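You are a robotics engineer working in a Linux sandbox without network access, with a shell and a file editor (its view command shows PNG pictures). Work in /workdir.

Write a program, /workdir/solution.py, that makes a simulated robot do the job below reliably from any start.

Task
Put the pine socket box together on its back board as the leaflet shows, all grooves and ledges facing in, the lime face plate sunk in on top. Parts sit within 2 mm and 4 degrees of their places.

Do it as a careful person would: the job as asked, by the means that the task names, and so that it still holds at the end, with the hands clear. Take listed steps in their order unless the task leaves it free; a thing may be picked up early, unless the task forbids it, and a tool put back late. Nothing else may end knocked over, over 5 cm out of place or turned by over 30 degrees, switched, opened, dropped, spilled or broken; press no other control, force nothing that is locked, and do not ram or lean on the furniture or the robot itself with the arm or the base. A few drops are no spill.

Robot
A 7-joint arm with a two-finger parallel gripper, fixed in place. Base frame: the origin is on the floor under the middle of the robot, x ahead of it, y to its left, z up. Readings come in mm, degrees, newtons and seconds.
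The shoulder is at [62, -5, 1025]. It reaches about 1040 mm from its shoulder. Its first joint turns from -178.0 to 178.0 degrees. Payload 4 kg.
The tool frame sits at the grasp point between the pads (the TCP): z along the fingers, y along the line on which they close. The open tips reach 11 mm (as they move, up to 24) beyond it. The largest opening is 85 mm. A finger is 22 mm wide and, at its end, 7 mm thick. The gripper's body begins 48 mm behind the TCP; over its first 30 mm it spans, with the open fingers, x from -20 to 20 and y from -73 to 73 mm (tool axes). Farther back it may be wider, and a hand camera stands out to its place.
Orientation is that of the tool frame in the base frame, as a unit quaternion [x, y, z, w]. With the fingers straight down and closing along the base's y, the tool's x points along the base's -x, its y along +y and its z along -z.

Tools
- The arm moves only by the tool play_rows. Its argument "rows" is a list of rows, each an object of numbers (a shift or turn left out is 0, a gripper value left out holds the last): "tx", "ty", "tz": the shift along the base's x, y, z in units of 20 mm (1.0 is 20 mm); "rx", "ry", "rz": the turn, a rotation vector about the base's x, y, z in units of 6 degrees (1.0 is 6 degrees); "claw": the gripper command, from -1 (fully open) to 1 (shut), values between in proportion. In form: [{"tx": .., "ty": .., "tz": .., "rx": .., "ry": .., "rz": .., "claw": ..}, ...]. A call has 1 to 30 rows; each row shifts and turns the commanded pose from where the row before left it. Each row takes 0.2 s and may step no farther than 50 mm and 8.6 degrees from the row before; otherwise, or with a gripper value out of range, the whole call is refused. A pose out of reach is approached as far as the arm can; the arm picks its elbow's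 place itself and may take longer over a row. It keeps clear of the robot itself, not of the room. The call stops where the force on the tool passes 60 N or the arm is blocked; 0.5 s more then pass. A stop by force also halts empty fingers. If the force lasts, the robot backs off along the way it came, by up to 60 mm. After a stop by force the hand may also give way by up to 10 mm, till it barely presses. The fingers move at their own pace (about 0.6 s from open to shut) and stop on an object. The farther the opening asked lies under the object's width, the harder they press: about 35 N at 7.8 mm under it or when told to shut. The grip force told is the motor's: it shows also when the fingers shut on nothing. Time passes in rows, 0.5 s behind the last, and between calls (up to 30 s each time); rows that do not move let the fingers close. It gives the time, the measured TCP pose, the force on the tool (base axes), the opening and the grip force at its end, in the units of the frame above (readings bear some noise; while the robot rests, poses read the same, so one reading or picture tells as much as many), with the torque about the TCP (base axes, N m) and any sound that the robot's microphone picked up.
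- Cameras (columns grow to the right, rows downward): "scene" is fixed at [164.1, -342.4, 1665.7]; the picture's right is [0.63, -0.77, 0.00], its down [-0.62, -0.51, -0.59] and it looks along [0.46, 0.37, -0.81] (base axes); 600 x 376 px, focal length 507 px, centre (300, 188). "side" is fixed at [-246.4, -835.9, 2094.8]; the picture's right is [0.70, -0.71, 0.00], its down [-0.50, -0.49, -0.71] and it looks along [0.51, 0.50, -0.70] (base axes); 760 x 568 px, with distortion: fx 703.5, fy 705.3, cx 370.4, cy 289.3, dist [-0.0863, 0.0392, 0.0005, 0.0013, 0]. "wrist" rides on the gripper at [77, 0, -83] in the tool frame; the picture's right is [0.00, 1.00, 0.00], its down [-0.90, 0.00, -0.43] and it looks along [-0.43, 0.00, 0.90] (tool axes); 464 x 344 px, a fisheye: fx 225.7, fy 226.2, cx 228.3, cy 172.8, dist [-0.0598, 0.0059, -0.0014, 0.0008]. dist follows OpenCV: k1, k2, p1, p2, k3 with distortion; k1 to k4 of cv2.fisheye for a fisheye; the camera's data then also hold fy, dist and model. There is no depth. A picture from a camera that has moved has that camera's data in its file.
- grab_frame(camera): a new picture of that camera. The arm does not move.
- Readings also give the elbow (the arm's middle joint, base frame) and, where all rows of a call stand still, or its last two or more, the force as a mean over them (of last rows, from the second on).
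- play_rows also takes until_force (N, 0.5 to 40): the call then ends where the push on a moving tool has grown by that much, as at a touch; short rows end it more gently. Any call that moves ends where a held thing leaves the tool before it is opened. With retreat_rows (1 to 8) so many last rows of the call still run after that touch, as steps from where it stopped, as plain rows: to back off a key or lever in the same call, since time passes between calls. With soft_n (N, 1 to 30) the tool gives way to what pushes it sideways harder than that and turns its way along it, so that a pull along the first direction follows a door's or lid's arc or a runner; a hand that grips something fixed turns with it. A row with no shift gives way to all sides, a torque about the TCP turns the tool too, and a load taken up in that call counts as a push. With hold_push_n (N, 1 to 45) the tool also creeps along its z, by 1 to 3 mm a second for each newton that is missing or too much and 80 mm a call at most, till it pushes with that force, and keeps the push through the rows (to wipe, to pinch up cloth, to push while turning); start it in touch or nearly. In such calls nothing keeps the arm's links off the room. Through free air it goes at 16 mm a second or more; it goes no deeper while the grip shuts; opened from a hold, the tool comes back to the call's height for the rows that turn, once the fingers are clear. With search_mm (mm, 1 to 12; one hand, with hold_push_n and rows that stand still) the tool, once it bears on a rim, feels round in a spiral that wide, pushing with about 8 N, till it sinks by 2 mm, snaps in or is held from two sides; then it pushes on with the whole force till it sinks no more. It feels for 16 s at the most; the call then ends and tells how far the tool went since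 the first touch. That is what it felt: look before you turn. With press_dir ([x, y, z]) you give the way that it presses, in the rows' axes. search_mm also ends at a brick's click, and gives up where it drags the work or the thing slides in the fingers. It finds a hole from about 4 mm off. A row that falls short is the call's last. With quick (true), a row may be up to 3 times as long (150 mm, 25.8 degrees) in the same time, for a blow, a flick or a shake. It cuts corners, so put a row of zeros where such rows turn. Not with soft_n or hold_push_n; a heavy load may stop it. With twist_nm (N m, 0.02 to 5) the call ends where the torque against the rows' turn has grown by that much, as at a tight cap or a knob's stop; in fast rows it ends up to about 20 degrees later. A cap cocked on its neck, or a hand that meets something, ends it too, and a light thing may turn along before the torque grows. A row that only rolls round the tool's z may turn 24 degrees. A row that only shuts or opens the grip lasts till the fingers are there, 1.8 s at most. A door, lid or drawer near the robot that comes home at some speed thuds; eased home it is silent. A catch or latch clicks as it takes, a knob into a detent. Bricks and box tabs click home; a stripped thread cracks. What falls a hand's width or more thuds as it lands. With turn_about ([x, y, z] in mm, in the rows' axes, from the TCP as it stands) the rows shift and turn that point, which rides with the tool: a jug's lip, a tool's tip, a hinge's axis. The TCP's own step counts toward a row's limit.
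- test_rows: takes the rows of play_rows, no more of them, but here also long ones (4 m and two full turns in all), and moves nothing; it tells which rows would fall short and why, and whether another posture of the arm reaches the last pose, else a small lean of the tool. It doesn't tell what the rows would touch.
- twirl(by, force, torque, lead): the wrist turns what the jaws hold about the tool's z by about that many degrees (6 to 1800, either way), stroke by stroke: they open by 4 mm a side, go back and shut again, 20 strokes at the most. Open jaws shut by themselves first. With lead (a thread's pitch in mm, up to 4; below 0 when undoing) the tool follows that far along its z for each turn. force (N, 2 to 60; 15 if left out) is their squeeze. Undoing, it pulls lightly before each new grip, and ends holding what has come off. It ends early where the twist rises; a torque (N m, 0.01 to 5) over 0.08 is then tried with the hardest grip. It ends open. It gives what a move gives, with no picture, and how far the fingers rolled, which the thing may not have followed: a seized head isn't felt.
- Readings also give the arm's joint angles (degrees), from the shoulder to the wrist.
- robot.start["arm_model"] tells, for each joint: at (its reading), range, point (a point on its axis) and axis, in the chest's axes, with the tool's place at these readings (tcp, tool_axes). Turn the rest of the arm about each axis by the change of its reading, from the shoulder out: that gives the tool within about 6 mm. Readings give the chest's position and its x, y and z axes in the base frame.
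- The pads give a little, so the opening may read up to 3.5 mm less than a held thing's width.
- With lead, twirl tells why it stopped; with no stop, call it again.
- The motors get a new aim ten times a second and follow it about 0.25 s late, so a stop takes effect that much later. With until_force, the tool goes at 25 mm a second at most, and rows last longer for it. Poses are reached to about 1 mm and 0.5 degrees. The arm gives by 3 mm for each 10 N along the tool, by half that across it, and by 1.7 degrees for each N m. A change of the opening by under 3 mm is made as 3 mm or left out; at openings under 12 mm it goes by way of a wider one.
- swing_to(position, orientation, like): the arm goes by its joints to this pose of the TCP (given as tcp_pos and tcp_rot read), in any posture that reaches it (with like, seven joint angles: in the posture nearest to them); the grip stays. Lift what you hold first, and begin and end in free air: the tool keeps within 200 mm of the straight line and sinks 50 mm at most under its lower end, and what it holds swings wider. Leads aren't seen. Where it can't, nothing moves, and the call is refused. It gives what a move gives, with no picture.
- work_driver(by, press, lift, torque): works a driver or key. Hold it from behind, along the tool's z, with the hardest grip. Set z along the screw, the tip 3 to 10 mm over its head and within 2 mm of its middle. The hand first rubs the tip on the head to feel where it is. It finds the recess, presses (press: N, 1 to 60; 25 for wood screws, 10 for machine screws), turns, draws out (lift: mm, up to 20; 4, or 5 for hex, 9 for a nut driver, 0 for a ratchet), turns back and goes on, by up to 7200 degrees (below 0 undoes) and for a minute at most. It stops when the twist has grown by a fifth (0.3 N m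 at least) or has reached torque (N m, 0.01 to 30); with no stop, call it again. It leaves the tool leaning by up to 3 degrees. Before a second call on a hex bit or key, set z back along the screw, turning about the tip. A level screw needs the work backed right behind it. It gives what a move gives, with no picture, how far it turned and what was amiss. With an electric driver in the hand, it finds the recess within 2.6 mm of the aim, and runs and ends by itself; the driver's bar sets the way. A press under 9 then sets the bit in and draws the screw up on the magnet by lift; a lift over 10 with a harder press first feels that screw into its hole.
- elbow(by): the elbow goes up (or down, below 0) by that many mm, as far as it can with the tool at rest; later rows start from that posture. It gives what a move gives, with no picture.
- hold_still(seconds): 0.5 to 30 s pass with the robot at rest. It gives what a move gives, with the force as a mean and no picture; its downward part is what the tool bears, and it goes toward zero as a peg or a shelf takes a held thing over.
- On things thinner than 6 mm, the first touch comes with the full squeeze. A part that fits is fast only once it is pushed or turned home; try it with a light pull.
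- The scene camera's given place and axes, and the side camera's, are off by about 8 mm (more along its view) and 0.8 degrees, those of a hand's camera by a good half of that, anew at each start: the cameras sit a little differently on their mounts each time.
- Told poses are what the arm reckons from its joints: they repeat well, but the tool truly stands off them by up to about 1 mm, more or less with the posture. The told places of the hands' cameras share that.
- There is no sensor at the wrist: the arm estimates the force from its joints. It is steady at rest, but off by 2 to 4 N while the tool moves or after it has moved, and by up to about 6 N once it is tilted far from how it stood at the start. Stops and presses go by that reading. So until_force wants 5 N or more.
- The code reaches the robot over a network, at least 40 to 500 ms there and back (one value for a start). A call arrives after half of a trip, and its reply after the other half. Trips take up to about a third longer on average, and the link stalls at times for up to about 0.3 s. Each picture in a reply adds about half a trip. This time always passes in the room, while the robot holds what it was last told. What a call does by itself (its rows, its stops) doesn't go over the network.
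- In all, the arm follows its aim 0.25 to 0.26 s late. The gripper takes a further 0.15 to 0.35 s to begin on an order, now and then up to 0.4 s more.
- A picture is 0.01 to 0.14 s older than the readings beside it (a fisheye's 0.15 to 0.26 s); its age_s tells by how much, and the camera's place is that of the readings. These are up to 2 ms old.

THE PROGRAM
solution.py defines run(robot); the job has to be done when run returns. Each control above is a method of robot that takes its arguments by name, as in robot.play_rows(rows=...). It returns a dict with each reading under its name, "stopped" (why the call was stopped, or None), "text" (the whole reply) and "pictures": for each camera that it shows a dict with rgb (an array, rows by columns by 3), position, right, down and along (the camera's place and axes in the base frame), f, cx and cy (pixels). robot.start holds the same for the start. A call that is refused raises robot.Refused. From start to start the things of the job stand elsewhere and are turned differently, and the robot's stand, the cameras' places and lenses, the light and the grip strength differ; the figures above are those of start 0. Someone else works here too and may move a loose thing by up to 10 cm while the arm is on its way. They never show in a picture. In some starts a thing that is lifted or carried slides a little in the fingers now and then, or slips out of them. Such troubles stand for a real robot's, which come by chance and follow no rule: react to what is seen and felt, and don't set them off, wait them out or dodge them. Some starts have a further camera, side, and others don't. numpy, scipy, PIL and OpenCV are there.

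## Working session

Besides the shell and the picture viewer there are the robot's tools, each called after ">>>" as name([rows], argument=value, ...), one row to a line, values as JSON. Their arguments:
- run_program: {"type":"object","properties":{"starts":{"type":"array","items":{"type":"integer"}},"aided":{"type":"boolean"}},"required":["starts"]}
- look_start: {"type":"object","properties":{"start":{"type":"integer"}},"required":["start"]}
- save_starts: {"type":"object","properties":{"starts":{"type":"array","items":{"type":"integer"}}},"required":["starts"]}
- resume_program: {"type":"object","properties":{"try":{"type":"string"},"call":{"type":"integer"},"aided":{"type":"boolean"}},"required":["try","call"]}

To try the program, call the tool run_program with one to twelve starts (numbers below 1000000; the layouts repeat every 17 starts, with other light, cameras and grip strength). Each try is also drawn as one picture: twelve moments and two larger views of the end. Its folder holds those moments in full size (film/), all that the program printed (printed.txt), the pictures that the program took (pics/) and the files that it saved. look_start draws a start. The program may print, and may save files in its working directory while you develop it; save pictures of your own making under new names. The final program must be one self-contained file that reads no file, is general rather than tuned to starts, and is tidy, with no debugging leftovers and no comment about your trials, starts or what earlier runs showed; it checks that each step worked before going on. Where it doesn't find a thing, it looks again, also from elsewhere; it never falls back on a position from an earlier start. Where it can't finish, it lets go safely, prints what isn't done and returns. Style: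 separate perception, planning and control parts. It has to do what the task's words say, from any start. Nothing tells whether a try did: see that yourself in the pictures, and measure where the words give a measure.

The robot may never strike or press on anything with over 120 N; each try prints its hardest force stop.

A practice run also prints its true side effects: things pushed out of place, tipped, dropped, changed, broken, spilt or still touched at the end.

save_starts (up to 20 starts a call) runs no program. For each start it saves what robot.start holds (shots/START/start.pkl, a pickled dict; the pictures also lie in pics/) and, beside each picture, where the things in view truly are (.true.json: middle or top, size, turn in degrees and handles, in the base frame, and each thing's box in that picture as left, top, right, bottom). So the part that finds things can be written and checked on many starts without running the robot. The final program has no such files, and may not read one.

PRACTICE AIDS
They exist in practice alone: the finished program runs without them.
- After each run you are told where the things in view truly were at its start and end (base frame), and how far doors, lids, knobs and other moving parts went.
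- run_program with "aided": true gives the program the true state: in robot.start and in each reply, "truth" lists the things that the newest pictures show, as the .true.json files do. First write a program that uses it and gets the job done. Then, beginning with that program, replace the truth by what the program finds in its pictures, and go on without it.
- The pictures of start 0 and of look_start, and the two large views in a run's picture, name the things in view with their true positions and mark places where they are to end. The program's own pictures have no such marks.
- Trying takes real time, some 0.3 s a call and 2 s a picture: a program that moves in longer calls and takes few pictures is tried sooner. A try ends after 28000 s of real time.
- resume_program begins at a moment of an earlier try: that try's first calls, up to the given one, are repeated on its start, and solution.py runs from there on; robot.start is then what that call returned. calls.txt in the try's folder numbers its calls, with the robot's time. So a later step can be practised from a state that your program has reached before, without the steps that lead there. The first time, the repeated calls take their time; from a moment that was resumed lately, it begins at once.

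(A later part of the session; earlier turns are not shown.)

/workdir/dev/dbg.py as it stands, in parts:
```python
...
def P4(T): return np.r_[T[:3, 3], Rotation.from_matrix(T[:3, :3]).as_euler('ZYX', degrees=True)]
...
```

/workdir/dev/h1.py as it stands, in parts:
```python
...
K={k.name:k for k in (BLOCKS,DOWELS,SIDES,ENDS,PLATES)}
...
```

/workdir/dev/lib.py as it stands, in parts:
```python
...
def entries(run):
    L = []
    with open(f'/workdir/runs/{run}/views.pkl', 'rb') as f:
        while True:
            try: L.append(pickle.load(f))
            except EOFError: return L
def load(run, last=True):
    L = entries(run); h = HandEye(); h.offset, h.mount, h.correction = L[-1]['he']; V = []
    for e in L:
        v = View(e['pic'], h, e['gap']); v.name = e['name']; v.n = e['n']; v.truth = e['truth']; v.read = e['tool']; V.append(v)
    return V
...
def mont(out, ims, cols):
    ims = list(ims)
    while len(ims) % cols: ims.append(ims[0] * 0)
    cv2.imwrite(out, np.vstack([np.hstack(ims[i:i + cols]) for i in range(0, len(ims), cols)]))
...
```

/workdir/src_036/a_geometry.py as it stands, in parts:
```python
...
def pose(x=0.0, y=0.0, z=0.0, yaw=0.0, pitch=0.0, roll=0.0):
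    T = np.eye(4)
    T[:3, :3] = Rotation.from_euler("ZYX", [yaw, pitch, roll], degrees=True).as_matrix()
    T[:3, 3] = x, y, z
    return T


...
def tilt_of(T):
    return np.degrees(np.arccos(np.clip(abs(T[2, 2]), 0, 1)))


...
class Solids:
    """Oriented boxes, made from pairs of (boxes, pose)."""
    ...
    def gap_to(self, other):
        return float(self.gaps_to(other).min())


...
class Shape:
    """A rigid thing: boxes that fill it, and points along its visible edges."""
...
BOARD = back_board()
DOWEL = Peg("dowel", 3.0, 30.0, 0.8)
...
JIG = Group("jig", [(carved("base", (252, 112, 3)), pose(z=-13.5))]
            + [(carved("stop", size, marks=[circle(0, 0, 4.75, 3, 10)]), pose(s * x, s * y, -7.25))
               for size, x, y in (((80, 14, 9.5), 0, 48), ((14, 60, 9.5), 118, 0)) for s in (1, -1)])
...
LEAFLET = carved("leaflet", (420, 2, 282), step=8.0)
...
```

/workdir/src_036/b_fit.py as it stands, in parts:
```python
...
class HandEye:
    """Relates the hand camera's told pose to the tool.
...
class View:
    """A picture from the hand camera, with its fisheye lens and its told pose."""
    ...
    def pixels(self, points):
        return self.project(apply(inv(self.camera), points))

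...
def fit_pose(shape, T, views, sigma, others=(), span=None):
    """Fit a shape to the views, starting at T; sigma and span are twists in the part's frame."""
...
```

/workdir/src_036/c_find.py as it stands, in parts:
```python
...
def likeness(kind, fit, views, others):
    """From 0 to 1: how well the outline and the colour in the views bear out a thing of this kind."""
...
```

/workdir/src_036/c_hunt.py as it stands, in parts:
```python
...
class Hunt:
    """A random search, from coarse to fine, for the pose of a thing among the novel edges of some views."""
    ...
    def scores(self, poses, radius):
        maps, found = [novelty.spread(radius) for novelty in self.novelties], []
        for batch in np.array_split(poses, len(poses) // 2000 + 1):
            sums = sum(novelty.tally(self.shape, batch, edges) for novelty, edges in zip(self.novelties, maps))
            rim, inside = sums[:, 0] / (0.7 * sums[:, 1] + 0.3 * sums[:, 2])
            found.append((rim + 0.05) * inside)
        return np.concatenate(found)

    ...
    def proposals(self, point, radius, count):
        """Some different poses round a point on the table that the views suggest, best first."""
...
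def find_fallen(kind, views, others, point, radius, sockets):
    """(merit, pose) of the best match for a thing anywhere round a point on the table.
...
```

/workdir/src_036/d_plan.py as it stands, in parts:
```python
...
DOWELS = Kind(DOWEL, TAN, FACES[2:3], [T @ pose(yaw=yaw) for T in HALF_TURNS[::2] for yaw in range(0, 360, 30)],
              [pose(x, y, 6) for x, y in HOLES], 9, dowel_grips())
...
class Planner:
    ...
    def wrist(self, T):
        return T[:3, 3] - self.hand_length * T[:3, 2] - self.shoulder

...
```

View /workdir/runs/036_start128/film.png

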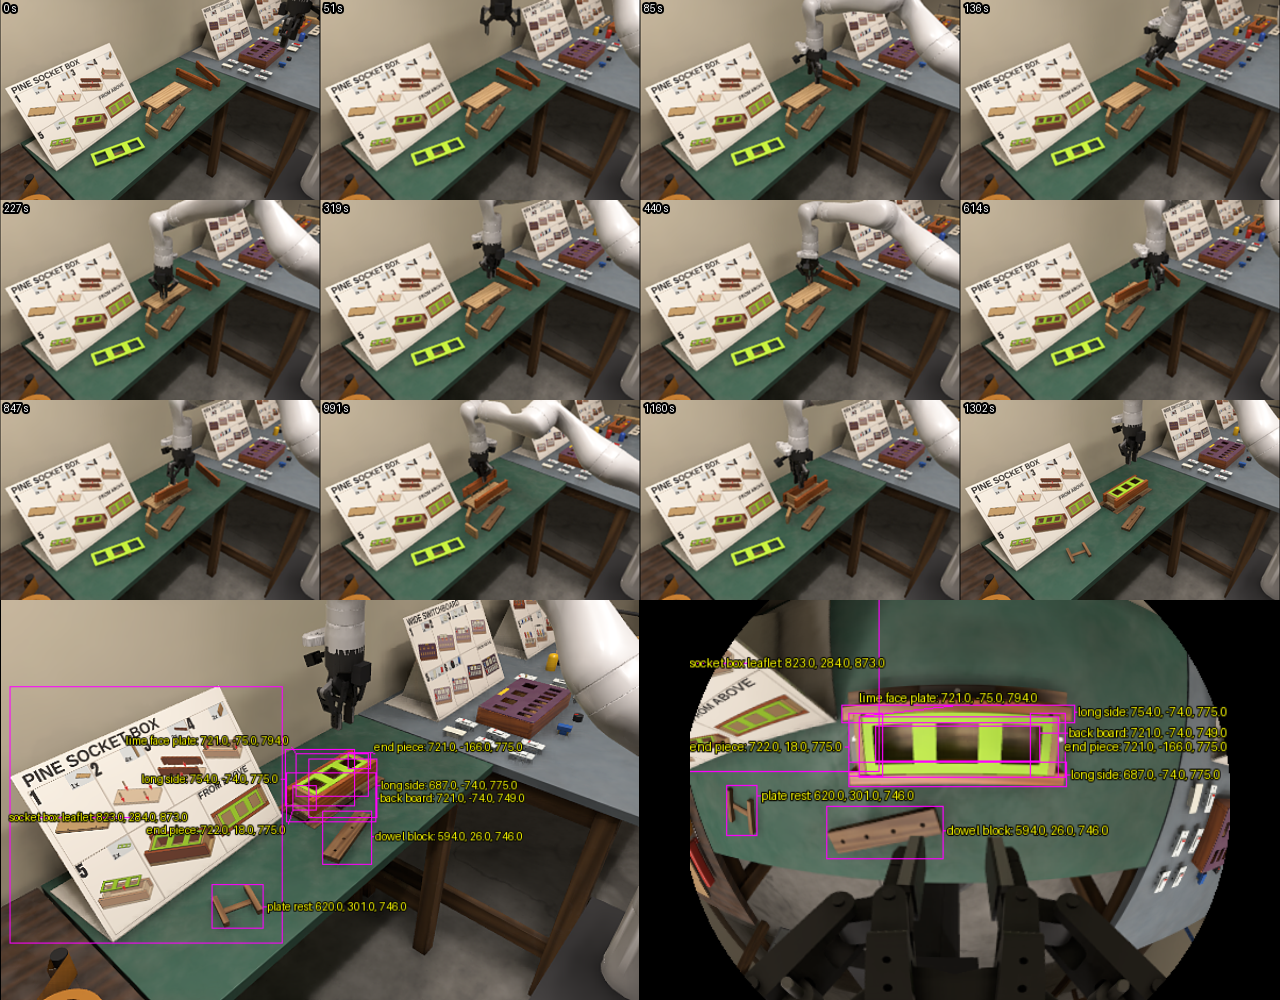

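```bash
cd /workdir; python3 - <<'EOF'
import json,glob
T=[l.split()[1] for l in open('/workdir/runs/036_start128/calls.txt') if 'grab_frame' in l]
F=sorted(glob.glob('/workdir/runs/036_start128/pics/*wrist.json'))[1:]
for t,f in zip(T,F):
    if 480<float(t)<1000: d=json.load(open(f)); print(t,f[-14:-11],d.get('position'),end=' | ')
EOF
echo; grep -h "still\|seated" runs/037_start128/log.txt | cut -c1-120 | head -30
cd dev; cat > r1.py <<'EOF'
from h1 import *
import json
from PIL import Image
def pics(run,names,e,gap=85):
    h=HandEye(); h.offset,h.mount,h.correction=e['he']; V=[]
    for n in names:
        d=json.load(open(f'/workdir/runs/{run}/pics/{n:03d}_wrist.json')); d['rgb']=np.array(Image.open(f'/workdir/runs/{run}/pics/{n:03d}_wrist.png').convert('RGB'))
        v=View(d,h,gap); v.n=n; V.append(v)
    return V
if __name__=='__main__':
    E=entries('037_start137'); e=E[17]; print(e['name'],[(t[0],P4(t[1]).round(1)) for t in e['things']][:5])
    V=pics('036_start137',(110,113,118,123,127,130,135,140),e); b=e['board']; level=b[2,3]-15
    me=min([t for t in e['things'] if t[0]=='dowel'],key=lambda t:t[1][1,3])
    others=[(K[t[0]].shape,t[1]) for t in e['things'] if t is not me]+[(BOARD,b),(JIG,b),(Shape('table',[[-218,218,-474,474,-60,0]]),pose(b[0,3]-4,b[1,3]+110,level))]+[(LEAFLET,T) for T in e['leaflet']]
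    pt=np.r_[me[1][:2,3],level]; sup=Solids([(s.boxes,T) for s,T in others])
    for W in (V[:4],V):
        H=Hunt(DOWELS,W,others)
        for T in H.proposals(pt,140,5):
            f=fit_pose(DOWEL,T,W,(3,3,3,6,6,6),others,span=(3,3,3,0,0,0))
            print('   ',P4(f.pose).round(0),'tilt %.0f sup %.2f like %.2f score %.2f gap %.1f'%(tilt_of(f.pose),f.support,likeness(DOWELS,f,W,others),H.scores(f.pose[None],1)[0],Solids([(DOWEL.boxes,f.pose)]).gap_to(sup)))
        m,T=find_fallen(DOWELS,W,others,pt,140,[b@s for s in DOWELS.seats]+[me[1]]); print(m,P4(T),tilt_of(T))
    ims=[]
    for v in V:
        u=v.pixels(me[1][:3,3]).astype(int); ims.append(cv2.resize(v.image.astype(np.uint8)[u[1]-40:u[1]+40,u[0]-40:u[0]+40,::-1],None,fx=4,fy=4,interpolation=cv2.INTER_CUBIC))
    mont('../tmp/a.png',ims,4)
EOF
python3 r1.py
```

```text
481.6 268 [704.8, -176.2, 923.5] | 497.2 272 [716.5, -279.1, 963.9] | 502.3 275 [645.3, -420.9, 963.6] | 522.0 281 [778.8, -262.6, 941.0] | 529.1 284 [777.8, -261.7, 903.7] | 546.0 294 [778.3, -262.5, 903.1] | 552.2 298 [686.1, -150.1, 937.0] | 556.3 301 [685.3, -151.1, 920.4] | 587.7 318 [650.8, -76.9, 1016.6] | 592.6 321 [769.0, -74.3, 967.5] | 598.1 324 [679.8, -4.2, 1018.4] | 603.4 327 [748.7, -143.8, 957.8] | 611.1 331 [749.5, -9.0, 952.1] | 618.1 336 [623.0, -9.8, 951.5] | 625.6 340 [622.2, -136.5, 952.2] | 631.5 343 [749.2, -137.5, 952.4] | 653.5 347 [607.6, -76.3, 1052.1] | 660.8 351 [717.5, -70.9, 953.0] | 671.8 355 [687.6, 1.2, 969.4] | 676.0 358 [684.6, 3.4, 929.9] | 690.5 369 [686.9, 0.7, 931.9] | 694.9 372 [686.0, 17.7, 926.8] | 699.1 375 [684.9, 18.4, 910.5] | 732.2 392 [650.6, -75.0, 1018.7] | 737.2 395 [768.0, -72.8, 967.6] | 742.8 398 [678.0, -2.4, 1018.0] | 747.9 401 [748.4, -144.1, 957.3] | 755.4 405 [749.7, -8.3, 952.0]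 | 760.9 408 [622.5, -8.5, 952.4] | 768.0 413 [622.6, -136.1, 951.8] | 773.9 416 [749.5, -137.5, 953.3] | 794.9 419 [777.9, -75.6, 951.8] | 799.9 422 [688.3, 14.9, 951.8] | 805.3 426 [597.5, -76.5, 952.2] | 810.2 429 [687.0, -164.8, 952.2] | 841.6 432 [607.7, -76.2, 1052.5] | 847.5 435 [717.9, -69.9, 953.5] | 858.7 440 [688.8, 3.6, 969.2] | 862.9 443 [687.6, 1.5, 934.2] | 877.1 453 [687.3, 2.1, 932.0] | 881.5 456 [685.5, 18.9, 926.7] | 885.8 459 [685.3, 19.4, 910.1] | 909.1 472 [648.6, -73.1, 1017.9] | 914.1 475 [768.1, -73.1, 967.2] | 921.1 478 [749.5, -386.2, 941.0] | 927.7 481 [750.2, -385.4, 903.8] | 944.3 492 [750.0, -386.5, 902.9] | 953.0 496 [752.0, -148.9, 937.2] | 957.3 499 [753.4, -148.8, 922.1] | 975.1 509 [753.1, -148.4, 922.9] | 992.9 520 [753.9, -149.2, 920.5] | 
  seated True v21 [-0.15 -0.27  1.23  2.25  0.8   0.02] 0.79/92 0.79/92 | true-mine [ 0.52 -0.49  1.26] yaw 120.3 tilt 0
  still dowel True 0.76/88
  seated True v27 [ 0.17 -0.53  1.04  1.13 -0.58 -0.  ] 0.75/92 0.75/92 | true-mine [ 0.36 -0.56  1.27] yaw -120.0 tilt 
  still dowel True 0.77/92
  still dowel True 0.78/88
  seated True v33 [ 0.19  0.23  0.57 -0.09  1.91  0.01] 0.81/92 0.81/92 | true-mine [0.29 0.42 1.21] yaw 60.1 tilt 0
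  still dowel True 0.72/88
  still dowel True 0.70/92
  still dowel True 0.74/92
  seated True v39 [-0.15 -0.21  1.24 -0.1  -0.95  0.01] 0.84/92 0.76/88 | true-mine [ 0.46 -0.03  1.22] yaw -60.1 tilt 0
  still dowel True 0.81/92
  still dowel True 0.75/88
  seated True v50 [ 0.9  -0.87  0.48 -0.46  0.1  -0.5 ] 0.87/750 0.87/750 0.65/730 | true-mine [0.71 0.36 1.29] yaw -0.2
  still long side True 0.87/748
  seated True v57 [ 0.38 -0.09  0.51  0.61  0.18  0.2 ] 0.87/748 0.87/748 0.59/722 | true-mine [-0.21 -0.2   1.17] yaw 0
  still long side True 0.83/703
  still long side True 0.86/704
  seated True v68 [ 0.59 -0.55  0.94  0.52  0.56  0.07] 0.88/293 0.88/293 0.67/235 | true-mine [ 0.53 -0.95  1.3 ] yaw 0
  still long side True 0.87/617
  still long side True 0.90/642
  seated True v75 [-0.72  0.1  -0.02 -0.13 -0.7  -0.07] 0.88/270 0.88/270 0.61/185 | true-mine [ 0.83 -0.65  1.22] yaw 0
  still end piece True 0.88/294
  seated True v82 [ 0.22 -1.27  1.41 -1.59  0.11 -0.01] 0.73/792 0.73/792 | true-mine [0.98 0.02 1.24] yaw -179.9 tilt 0
  still long side True 0.83/436
  still long side True 0.88/464
  still end piece True 0.82/168
  still end piece True 0.82/163
approach [('dowel block', array([450.2,  16.7, 745. ,  87.7,   0. ,  -0. ])), ('dowel', array([447.8, -43.2, 758. ,  87.7,   0. ,  -0. ])), ('dowel', array([449.4,  -3.3, 758. ,  87.7,   0. ,  -0. ])), ('dowel', array([451. ,  36.7, 758. ,  87.7,   0. ,  -0. ])), ('dowel', array([452.6,  76.7, 758. ,  87.7,   0. ,  -0. ]))]
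    [447. -42. 759. -68. -16.   4.] tilt 16 sup 0.70 like 0.70 score 0.54 gap -7.4
    [447. -42. 759.  17.  -6. -15.] tilt 16 sup 0.71 like 0.71 score 0.51 gap -7.4
0.5437125654741234 [447.58 -42.54 762.34  87.73   0.75   0.99] 1.239527844669708
    [ 447.  -42.  758. -162.    7.   15.] tilt 16 sup 0.69 like 0.69 score 0.50 gap -7.7
    [447. -42. 758.  87.  11. -12.] tilt 16 sup 0.69 like 0.69 score 0.51 gap -7.8
0.43064540970512116 [447.75 -42.97 763.27  87.69  -1.5    0.87] 1.7305699677712187
```

View /workdir/tmp/a.png

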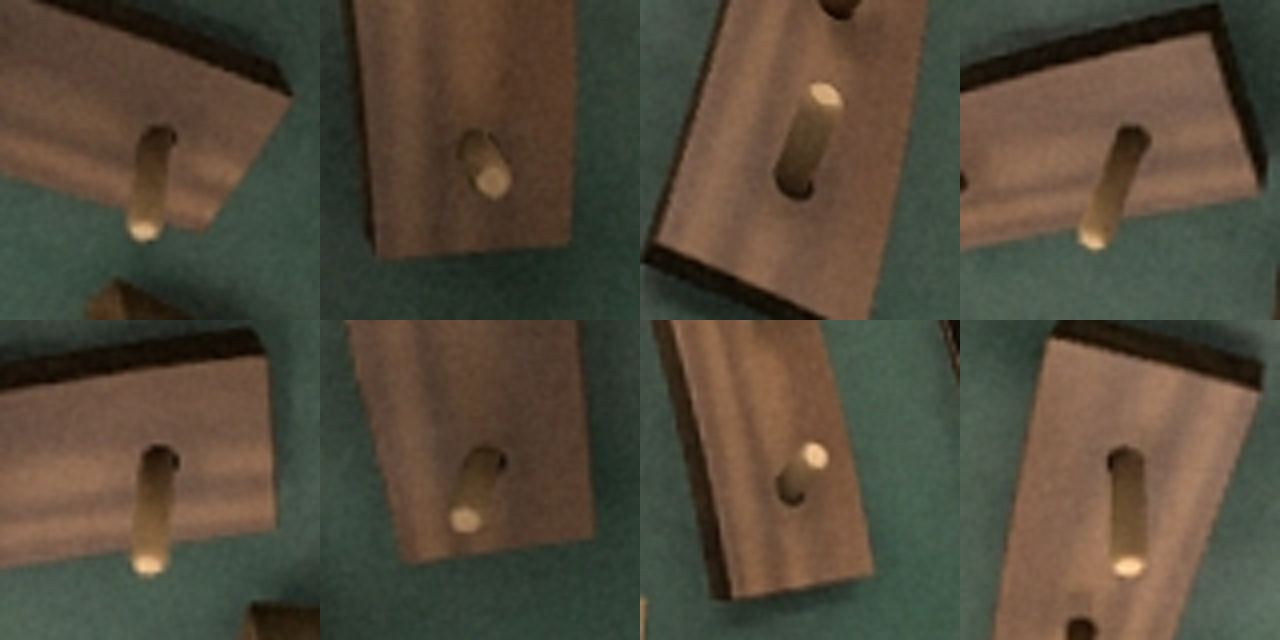

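```bash
cd /workdir; ls; wc -l src/*.py; cat dev/b.sh; cat dev/r1.py; diff -r src src_036 && echo same
```

```text
__pycache__
dev
dump.py
pics
runs
shots
solution.py
src
src_017
src_022
src_027
src_028
src_032
src_034
src_036
start0
tmp
   329 src/a_geometry.py
   228 src/b_fit.py
   214 src/c_find.py
   178 src/c_hunt.py
   539 src/d_plan.py
   130 src/e_arm.py
   546 src/f_job.py
  2164 total
cd /workdir; cat src/*.py dev/dbg.py > solution.py; python3 -m py_compile solution.py
from h1 import *
import json
from PIL import Image
def pics(run,names,e,gap=85):
    h=HandEye(); h.offset,h.mount,h.correction=e['he']; V=[]
    for n in names:
        d=json.load(open(f'/workdir/runs/{run}/pics/{n:03d}_wrist.json')); d['rgb']=np.array(Image.open(f'/workdir/runs/{run}/pics/{n:03d}_wrist.png').convert('RGB'))
        v=View(d,h,gap); v.n=n; V.append(v)
    return V
if __name__=='__main__':
    E=entries('037_start137'); e=E[17]; print(e['name'],[(t[0],P4(t[1]).round(1)) for t in e['things']][:5])
    V=pics('036_start137',(110,113,118,123,127,130,135,140),e); b=e['board']; level=b[2,3]-15
    me=min([t for t in e['things'] if t[0]=='dowel'],key=lambda t:t[1][1,3])
    others=[(K[t[0]].shape,t[1]) for t in e['things'] if t is not me]+[(BOARD,b),(JIG,b),(Shape('table',[[-218,218,-474,474,-60,0]]),pose(b[0,3]-4,b[1,3]+110,level))]+[(LEAFLET,T) for T in e['leaflet']]
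    pt=np.r_[me[1][:2,3],level]; sup=Solids([(s.boxes,T) for s,T in others])
    for W in (V[:4],V):
        H=Hunt(DOWELS,W,others)
        for T in H.proposals(pt,140,5):
            f=fit_pose(DOWEL,T,W,(3,3,3,6,6,6),others,span=(3,3,3,0,0,0))
            print('   ',P4(f.pose).round(0),'tilt %.0f sup %.2f like %.2f score %.2f gap %.1f'%(tilt_of(f.pose),f.support,likeness(DOWELS,f,W,others),H.scores(f.pose[None],1)[0],Solids([(DOWEL.boxes,f.pose)]).gap_to(sup)))
        m,T=find_fallen(DOWELS,W,others,pt,140,[b@s for s in DOWELS.seats]+[me[1]]); print(m,P4(T),tilt_of(T))
    ims=[]
    for v in V:
        u=v.pixels(me[1][:3,3]).astype(int); ims.append(cv2.resize(v.image.astype(np.uint8)[u[1]-40:u[1]+40,u[0]-40:u[0]+40,::-1],None,fx=4,fy=4,interpolation=cv2.INTER_CUBIC))
    mont('../tmp/a.png',ims,4)
same
```

```bash
cd /workdir; cat src/f_job.py
```

```text
# ======================================================================
# Control: looking round
# ======================================================================

LIKELY = 0.5       # the likeness from which a thing counts as seen
SURE = 0.63        # the share of its edges that must show for a part to count as seated
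PATIENCE = 3600.0  # seconds after which the job is given up
SURVEY_ARCS = ((520, 15, (44, 22, 0, -22, -44)), (580, 10, (-60, -35, -10, 10, 35, 60)))
CALIBRATION_LOOKS = (((40, -20, 170), 90), ((-20, -50, 190), 135), ((-60, 0, 150), 180),
                     ((20, 50, 155), 180), ((40, 20, 155), 270), ((-30, 40, 190), 240))
REVIEW_LOOKS = (((-70, 0, 150), (50, 0, 160)), ((-40, 70, 150), (30, -70, 150)))
SWEEPS = ((-40, 0), (-130, 70), (0, -70))
KIT = {BLOCKS: 1, PLATES: 1, SIDES: 2, ENDS: 2}


class Scout:
    """Takes the hand and its camera about, and keeps the scene up to date."""

    def __init__(self, robot):
        self.scene = Scene()
        self.planner = Planner(robot.start, self.scene)
        self.arm = Arm(robot, self.planner)
        self.held, self.grip = None, None

    # ---- going and looking

    def check_grip(self):
        thing = self.held
        if thing and self.arm.gap < self.grip.width - 4:
            thing.put(thing.pose)
            thing.lost, self.held = True, None
            raise Setback(f"the {thing.kind.name} has left the fingers")

    def go(self, goal, gap=None):
        """Go to a pose in free air, round whatever is in the way."""
        arm = self.arm
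        for _ in range(2):
            arm.right_itself()
            path = self.planner.route(arm.aim, goal, max(arm.gap, gap or 0), self.held)
            if path is None:
                raise Setback("there is no free way for the hand")
            stop = arm.travel(path, gap)
            self.check_grip()
            if not stop or stop == "out of reach" and norm(untwist(inv(goal) @ arm.pose)) < 15:
                return
            if not arm.turned_over:
                break
        raise Setback(f"the arm was stopped: {stop}")

    def look(self, points, offset, yaw=None):
        """A list of one view of the points from about that offset; empty if the hand can't get there."""
        if self.arm.reading["time_s"] > PATIENCE:
            raise Stuck("the job takes too long")
        yaw = yaw_of(self.arm.aim) if yaw is None else yaw
        T = self.planner.viewpoint(np.reshape(points, (-1, 3)), np.array(offset), yaw, self.arm.gap)
        if T is not None:
            with suppress(Setback):
                self.go(T)
                return [self.arm.view()]
        return []

    def sweep(self, aside):
        """Views of the whole table, from points shifted that far from its middle line."""
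        table, T = self.scene.table
        stations = apply(T, [(0, y, 0) for y in np.linspace(-1, 1, 5) * (table.high[1] - 110)])
        if norm(stations[0] - self.arm.aim[:3, 3]) > norm(stations[-1] - self.arm.aim[:3, 3]):
            stations = stations[::-1]
        return [view for point in stations for view in self.look(point, (*aside, 290), 180)]

    # ---- the first survey

    def survey(self):
        """Find the table, the leaflet, the board and the parts, and calibrate the hand camera on the board."""
        scene, arm = self.scene, self.arm
        arm.get_ready()
        views = []
        for radius, pitch, bearings in SURVEY_ARCS:
            for bearing in bearings:
                station = pose(*self.planner.base, 0, bearing) @ tool_down(radius, 0, SURVEY_HEIGHT, 180)
                arm.travel(self.planner.path(arm.aim, station @ pose(pitch=pitch), 40))
                views.append(arm.view())
            arm.hand_eye.solve()
            scene.table = find_table(views, table_height(views))
            board = scene.table and find_board(Overview(views, *scene.region), scene.level)
            if board is not None:
                break
        else:
            raise Stuck("the back board was not found")
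        scene.board = Thing(None, board)
        scene.leaflet = find_leaflet(Overview(views, *scene.region), scene.level)
        views += self.calibrate_on_board()
        scene.table = find_table(views, scene.board.pose[2, 3] - BOARD_HEIGHT)
        scene.leaflet = find_leaflet(Overview(views, *scene.region), scene.level) or scene.leaflet
        self.take_stock(views)

    def calibrate_on_board(self):
        board, views = self.scene.board, []
        for lift in (0, 25):
            for offset, yaw in CALIBRATION_LOOKS:
                views += self.look(board.pose[:3, 3], offset + lift * UP, yaw)
            fit = calibrate(self.arm.hand_eye, board.pose, views, False)
            board.put(fit.pose)
            if fit.support > 0.75:
                board.put(calibrate(self.arm.hand_eye, at_height(fit.pose, self.feel_board()), views, True).pose)
                return views
        raise Stuck("the back board could not be measured")

    def feel_board(self):
        """The height of the board's face, felt with the shut fingers till two touches agree."""
        arm, (x, y, z) = self.arm, self.scene.board.pose[:3, 3]
        over, heights = tool_down(x, y, z + tip_reach(0) + 12, 180), []
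        self.go(shifted(over, z=50), gap=0)
        arm.move(over, step=6, until_force=10)
        for _ in range(6):
            if arm.move(shifted(arm.aim, z=-25), step=1, until_force=6):
                heights.append(arm.pose[2, 3] - tip_reach(0))
                arm.ease()
                arm.rise(6, step=3)
            if len(heights) > 1 and abs(heights[-1] - heights[-2]) < 1:
                arm.rise(45)
                arm.grip(85)
                return np.mean(heights[-2:])
        raise Stuck("the back board could not be felt")

    def take_stock(self, views):
        """Find every part that is not yet known, looking from further places while some are missing."""
        def missing(kind):
            return KIT[kind] - sum(thing.kind is kind for thing in self.scene.things)

        for aside in SWEEPS:
            views = views + self.sweep(aside)
            for kind in filter(missing, KIT):
                for score, T in self.find(kind, kind.faces[0], views, self.scene.region, missing(kind)):
                    if score > LIKELY:
                        self.scene.enter(Thing(kind, T))
            if not any(map(missing, KIT)):
                return
            views = []

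    # ---- finding things again

    def find(self, kind, face, views, region, count=1, but=()):
        """(likeness, pose) of up to count things of a kind that lie that way up on the table within the region."""
        rest, turns = self.scene.resting(kind, face), HALF_TURNS[1:2] * kind.handed
        return find_things(kind, rest, views, region, self.scene.bodies(but), count, turns)[:count]

    def spot(self, thing, views, radius):
        """Look for a loose thing in the views, round where it was and the same way up. Returns whether it is there."""
        kind, middle, face = thing.kind, thing.pose[:2, 3], face_of(thing.pose)
        score, T = best_fit(kind, thing.pose, views, self.scene.bodies(but=[thing]), span=3.0)
        if face is not None and kind is not DOWELS and thing.pose[2, 3] < self.scene.resting(kind, face)[2, 3] + 2:
            radius += kind.shape.high.max()
            for rival, at in self.find(kind, face, views, (middle - radius, middle + radius), but=[thing]):
                if rival > score + 0.03:
                    score, T = rival, nearest_alike(at, thing.pose)
        if score > LIKELY:
            thing.put(T)
        return score > LIKELY

    def leads(self, thing):
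        """Points on the table where a lost thing may be: where it was, then where sweeps of the table suggest it."""
        kind = thing.kind
        yield thing.pose[:2, 3]
        for aside in SWEEPS[:2]:
            views = self.sweep(aside)
            matches = [match for face in FACES[:3] for match in self.find(kind, face, views, self.scene.region, 2)]
            for _, T in sorted(matches, key=lambda match: -match[0])[:2]:
                yield T[:2, 3]

    def seek(self, thing):
        """Find a thing that is not where it was, however it lies, by views from all round."""
        kind, scene = thing.kind, self.scene
        offset = (90, 0, 125 + kind.shape.size[0] / 3)
        thing.lost = True
        self.arm.grip(85)
        for point in self.leads(thing):
            views = []
            for first, needed in ((45, 0.65), (0, 0.55)):
                middle = np.r_[point, scene.level]
                for bearing in range(first, 360, 90):
                    views += self.look(middle + 15 * UP, apply(pose(yaw=bearing), offset))
                for other in scene.neighbours(kind, point):
                    other.lost = not self.spot(other, views, 10)
                merit, T = find_fallen(kind, views, scene.bodies([thing]) + [scene.table], middle, 140,
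                                       scene.sockets(thing))
                if merit > needed and (len(views) > 4 or norm(T[:2, 3] - point) < 50):
                    thing.lost = thing.inspected = False
                    return thing.put(T if kind.handed else nearest_alike(T, thing.pose))
                point = T[:2, 3] if merit > 0.35 else point
        raise Stuck(f"the {kind.name} was not found again")

    def inspect(self, thing):
        """Look at a part from both of its sides, to tell which way its grooves and ledge face."""
        kind = thing.kind
        for _ in range(3 * (kind.handed and not thing.inspected)):
            ends = apply(thing.pose, kind.shape.corners)
            across = unit(np.cross(UP, thing.pose[:3, np.argmin(abs(thing.pose[2, :2]) - [0.5, 0])]))
            views = [view for side in (1, -1) for view in self.look(ends, 80 * side * across + 165 * UP)]
            if self.spot(thing, views, 30):
                thing.inspected = True
                return thing.put(best_fit(kind, thing.pose, views, self.scene.bodies([thing]), HALF_TURNS[1:], 2.0)[1])
            self.seek(thing)

    def track_box(self, views, but=()):
        """Follow the board, which has some play in its jig, by all that shows of the box."""
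        board, others = self.scene.board, [(t.kind.shape, t.pose) for t in but]
        fit = fit_pose(self.scene.box(but), board.pose, views, (1, 1, 0.3, 0.05, 0.05, 1), others)
        if fit.support > LIKELY:
            board.put(at_height(fit.pose, board.pose[2, 3]))

    def in_seat(self, thing, views):
        """Whether the views show a newly mounted part in its seat, and the right way round."""
        kind, others = thing.kind, self.scene.bodies(but=[thing])
        matches = []
        for turn, span, lead in ((pose(), None, 0.0), (pose(), (4, 4, 6, 0, 0, 0), 0.1),
                                 (pose(yaw=180), None, 0.05))[:2 + kind.handed]:
            fit = fit_pose(kind.shape, thing.pose @ turn, views, (1.5,) * 6, others, span)
            matches.append((fit.support - lead, fit.pose))
        score, T = max(matches, key=lambda match: match[0])
        off = untwist(inv(thing.pose) @ T)
        return score > (LIKELY if thing.presses else SURE) and norm(off[:3]) < 2 and norm(off[3:]) < 4

    def still_there(self, thing, views):
        """Whether a part that was mounted before is still in its seat, as far as the views can show it."""
        fit = fit_pose(thing.kind.shape, thing.pose, views, (0.7,) * 6, self.scene.bodies(but=[thing]))
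        return fit.count < 30 * len(views) or fit.support > (SURE if thing.kind is DOWELS else LIKELY)

    def review(self, newest):
        """Look at the box from two sides. Parts that further views don't show in their seats either count as lost."""
        scene, views = self.scene, []
        doubtful, corners = scene.mounted(), apply(scene.board.pose, scene.box().corners)
        for offsets in REVIEW_LOOKS:
            views += [view for offset in offsets for view in self.look(corners, offset, 180)]
            if len(views) > 1:
                self.track_box(views, but=[newest])
                doubtful = [t for t in doubtful if not (self.in_seat if t is newest else self.still_there)(t, views)]
            if not doubtful:
                return
        for thing in doubtful if len(views) > 1 else [newest]:
            thing.put(thing.pose)
            thing.lost = True


# ======================================================================
# Control: handling the parts
# ======================================================================

PROBES = [(0, 0), (0, 0)] + [(radius * np.cos(2.4 * k), radius * np.sin(2.4 * k))
                             for k, radius in enumerate(np.linspace(0.8, 2.0, 14))]


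class Job(Scout):
    """Mounts the parts one by one, checks each and recovers from setbacks."""

    # ---- taking and letting go

    def measure_hold(self, view, felt=False):
        """Find how the held part sits between the pads: about where it was, or lower if it has slid.

        One view can't tell how low an upright dowel hangs; felt says that a touch has told it.
        Returns the share of the part's edges that show as they should.
        """
        thing = self.held
        self.check_grip()
        shape, T, others = thing.kind.shape, view.tool @ thing.local, self.scene.bodies(but=[thing])
        closing, upward = np.round(abs(thing.local[1, :3])), abs(T[2, :3])
        sigma = np.r_[np.where(closing, 0.5, 1.5), np.where(closing, 2, 0.7)]
        if felt:
            sigma *= np.r_[1, 1, 0.02, np.full(3, 1 if self.grip.low else 0.1)]
        fit = fit_pose(shape, T, [view], sigma, others)
        if not felt:
            span = np.r_[(2 + 6 * upward) * (1 - closing), 9 * closing]
            slid = fit_pose(shape, shifted(T, z=-6), [view], sigma, others, span)
            if slid.support > fit.support + 0.08 - 0.1 * max(0, norm((fit.pose - T)[:2, 3]) - 0.8):
                fit = slid
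        if fit.support > 0.4:
            thing.put(inv(view.tool) @ fit.pose, self.arm)
        return fit.support

    def felt_at(self, z):
        """Correct the held part's height by a touch."""
        self.held.put(inv(self.arm.pose) @ at_height(self.held.pose, z), self.arm)

    def approach(self, thing, goal):
        """Bring the open fingers just over a part, following it if it has been moved. Returns the transfer."""
        landmark = thing.carrier or thing
        distances = [Planner.HOVER, 28]
        for _ in range(10):
            plan = self.planner.toward(thing, goal, self.arm.aim)
            if plan is None:
                self.drag(thing)
                raise Setback(f"the {thing.kind.name} had no room for the fingers")
            if not distances:
                return plan
            before = landmark.pose
            self.go(plan.before(distances.pop(0)), plan.grip.opening)
            if not self.spot(landmark, [self.arm.view()], 30):
                self.seek(landmark)
            if norm(untwist(inv(before) @ landmark.pose)[:5 if landmark.kind is DOWELS else 6]) > 8:
                distances = [Planner.HOVER, 28]
                thing.inspected = False
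                self.inspect(thing)
        raise Setback(f"the {thing.kind.name} does not stay where it is seen")

    def touch(self, T, depth, force):
        """Come down with the shut fingers to a pose, and on by that depth or till they press with that force."""
        self.go(shifted(T, z=40), gap=0)
        if not self.arm.move(shifted(T, z=6), step=4, until_force=8):
            self.arm.move(shifted(T, z=-depth), step=1.5, until_force=force)

    def drag(self, thing):
        """Slide a thing, with the fingertips on top of it, to where it has more room."""
        arm, plan = self.arm, self.planner.dragging(thing)
        if plan is None:
            raise Stuck(f"the {thing.kind.name} can't be taken from where it is")
        T, shift = plan
        self.touch(T, 8, 6)
        arm.move(shifted(arm.aim, *shift), step=3, hold_push_n=7, press_dir=[0, 0, -1])
        thing.put(shifted(thing.pose, *shift))
        thing.lost = True

    def pick(self, plan):
        arm, thing, name = self.arm, plan.thing, plan.thing.kind.name
        self.go(plan.before(28), plan.grip.opening)
        if arm.move(plan.before(4), step=5, until_force=8):
            raise Setback(f"the fingers met something on their way to the {name}")
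        if plan.grip.low:
            arm.home_in(plan.before(2.5))
            arm.move(plan.before(-3), step=0.7, until_force=5)
            arm.ease()
        else:
            arm.home_in(plan.pick)
        arm.grip(0)
        if abs(arm.gap - plan.grip.width) > 3:
            arm.grip(plan.grip.opening)
            thing.misses += 1
            thing.lost = thing.misses > 1
            raise Setback(f"the fingers missed the {name}")
        hold = inv(plan.grip.tool)
        hold[[0, 2], 3] = (inv(arm.pose) @ thing.pose)[[0, 2], 3]
        self.held, self.grip = thing, plan.grip
        thing.put(hold, arm)
        for step in (3, 7):
            arm.rise(14, step)
            self.check_grip()
        if thing.kind is not DOWELS or plan.grip.low:
            self.measure_hold(arm.view())

    def release(self):
        """Take the load off the fingers, open them and rise."""
        arm, thing = self.arm, self.held
        arm.ease()
        thing.put(thing.pose)
        self.held = None
        arm.grip(arm.gap + LET_GO)
        arm.rise(30)

    def tool_for(self, goal, height=0.0):
        """The tool's pose that has the held part that high over the goal."""
        return shifted(goal @ inv(self.held.local), z=height)

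    def height_over(self, goal):
        return self.held.pose[2, 3] - goal[2, 3]

    def lower(self, goal, force=6):
        """Lower the held part till it bears on something. Returns how high over the goal it is then."""
        drop = self.height_over(goal) + 7
        self.arm.move(shifted(self.arm.aim, z=-drop), step=max(1.5, drop / 28), until_force=force)
        self.check_grip()
        return self.height_over(goal)

    def set_down(self, goal):
        arm, thing = self.arm, self.held
        self.go(self.tool_for(goal, 28))
        for height in (9, 6):
            self.measure_hold(arm.view())
            if arm.move(self.tool_for(goal, height), step=3, until_force=7):
                break
        self.lower(goal)
        self.felt_at(goal[2, 3])
        self.release()
        thing.put(thing.kind.shape.resting(levelled(thing.pose), self.scene.level))
        thing.inspected = False
        back = self.planner.pulled_in(arm.aim @ pose(z=-50))
        if self.planner.clearance([back], arm.gap, self.scene.obstacles()) > 8:
            arm.move(back, step=10)

    # ---- putting a part in

    def enter_straight(self, goal):
        """Lower the held part. Returns whether it has gone in; then it must not be lifted, for it may bind."""
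        arm, entry = self.arm, self.held.kind.entry
        arm.home_in(self.tool_for(goal, entry + 3))
        touches = 0
        while self.height_over(goal) > entry - 4.5:
            if touches == 2:
                self.felt_at(goal[2, 3] + entry)
                return False
            touches += bool(arm.move(shifted(arm.aim, z=-8), step=0.8, until_force=5 + 2 * touches))
            self.check_grip()
        for force in (6, 10, 16):
            if self.lower(goal, force) < 2.5:
                break
        return True

    def enter_tilted(self, goal):
        """Work the plate into its recess. Returns whether it has sunk in."""
        arm = self.arm
        stages = [self.tool_for(goal @ T) for T in corner_first(PLATE)]
        arm.move(shifted(stages[0], z=3), step=3)
        arm.home_in(stages[0])
        arm.play([between(a, b, t) for a, b in zip(stages, stages[1:]) for t in (1 / 3, 2 / 3, 1, 1)], until_force=10)
        self.check_grip()
        return self.lower(goal) < 1.6 and tilt_of(self.held.pose) < 1.5

    def gauge(self, seat):
        """Measure the held dowel by a touch and a view over the bare board; behind its tip, a hole would mislead."""
        spot = self.planner.bare_spot(self.held, self.scene.board.pose @ seat, self.arm.gap)
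        self.go(self.tool_for(spot, 16))
        self.lower(spot, 5)
        self.felt_at(spot[2, 3])
        self.arm.rise(14, step=4)
        view = self.arm.view()
        self.measure_hold(view, felt=True)
        self.track_box([view], but=[self.held])

    def line_up(self, seat, height, needed=0.0):
        """Hold the part that high over the box, and measure how they stand to each other.

        If less than the needed share of the part's edges show as they should, it has to be taken anew.
        """
        kind = self.held.kind
        self.go(self.tool_for(self.scene.board.pose @ seat, kind.entry + height))
        view = self.arm.view()
        if kind is not DOWELS and self.measure_hold(view) < needed:
            raise Setback(f"the {kind.name} has turned in the fingers")
        self.track_box([view], but=[self.held])

    def insert(self, seat):
        """Bring the held part into its seat, given in the board's frame; where it meets a rim, try a little aside."""
        kind = self.held.kind
        enter = self.enter_tilted if kind is PLATES else self.enter_straight
        if kind is not DOWELS:
            self.line_up(seat, 25)
        for tries, (x, y) in enumerate(PROBES[:16 if kind is DOWELS else 9]):
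            if kind is DOWELS and tries % 4 == 0:
                self.gauge(seat)
            self.line_up(seat, 9, SURE if tries else 0.0)
            goal = self.scene.board.pose @ seat @ pose(x, y)
            if enter(goal):
                return
            self.arm.rise(kind.entry + 9 - self.height_over(goal), step=2)
        raise Setback(f"the {kind.name} does not go in")

    def press_home(self, thing, seat):
        """Push a part that has entered a seat all the way in, with the shut fingers."""
        arm, kind = self.arm, thing.kind
        height = (thing.pose - self.scene.board.pose @ kind.seats[seat])[2, 3]
        plan = self.planner.pressing(thing) if height > 0.8 else None
        if plan is not None:
            self.touch(plan, height + 8, 18)
            arm.rise(45)
            arm.grip(85)
        thing.presses += 1
        thing.put(kind.seats[seat], self.scene.board, seat)
        self.review(thing)

    # ---- the steps of the job

    def mount(self, kind):
        """Take one part of a kind to its seat, with new grips on the way if need be, and check it there."""
        scene = self.scene
        if not scene.loose(kind):
            self.take_stock([])
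        if not scene.loose(kind):
            raise Stuck(f"a {kind.name} is missing")
        while scene.lost():
            thing = scene.lost()[0]
            self.seek(thing)
            if scene.seat_entered(thing) is not None and thing.presses < 2:
                return self.press_home(thing, scene.seat_entered(thing))
        for thing in scene.loose(kind):
            self.inspect(thing)
        thing, seat = self.planner.next_mount(kind, self.arm.aim)
        for _ in range(6):
            plan = self.approach(thing, scene.board.pose @ kind.seats[seat])
            local = inv(scene.board.pose) @ plan.goal
            self.pick(plan)
            if plan.final:
                self.insert(local)
                self.release()
                thing.put(kind.seats[seat], scene.board, seat)
                return self.review(thing)
            self.set_down(plan.goal)
            self.inspect(thing)
        raise Setback(f"the {kind.name} could not be turned for its seat")

    def free_hand(self):
        """After a setback: put down what is still held, and rise clear."""
        arm, thing = self.arm, self.held
        if thing:
            arm.rise(35, step=4)
            self.check_grip()
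            goal = self.planner.parking(thing)
            if goal is not None:
                self.set_down(goal)
            else:
                self.lower(thing.kind.shape.resting(thing.pose, self.scene.level))
                self.release()
        arm.rise(max(self.scene.level + 130 - arm.pose[2, 3], 5), step=6)

    def assemble(self):
        self.survey()
        scene, shaken = self.scene, False
        for _ in range(24):
            try:
                if shaken:
                    self.free_hand()
                    shaken = False
                kind = next(filter(scene.empty_seats, STEPS), None)
                if kind is None:
                    return self.go(self.planner.pulled_in(shifted(self.arm.aim, z=60)))
                self.mount(kind)
            except Setback as trouble:
                print(f"Trying again: {trouble}.")
                shaken = True
        raise Stuck("there were too many setbacks")

    def give_up(self):
        if self.scene.board is not None:
            for _ in range(3):
                with suppress(Setback):
                    return self.free_hand()
        self.arm.grip(85)


def run(robot):
    job = Job(robot)
    try:
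        job.assemble()
    except (Stuck, Setback, robot.Refused) as trouble:
        job.give_up()
        left = [f"{len(job.scene.empty_seats(kind))} x {kind.name}" for kind in STEPS if job.scene.empty_seats(kind)]
        print(f"Not finished: {trouble}. Not mounted: {', '.join(left) or 'nothing'}.")
```

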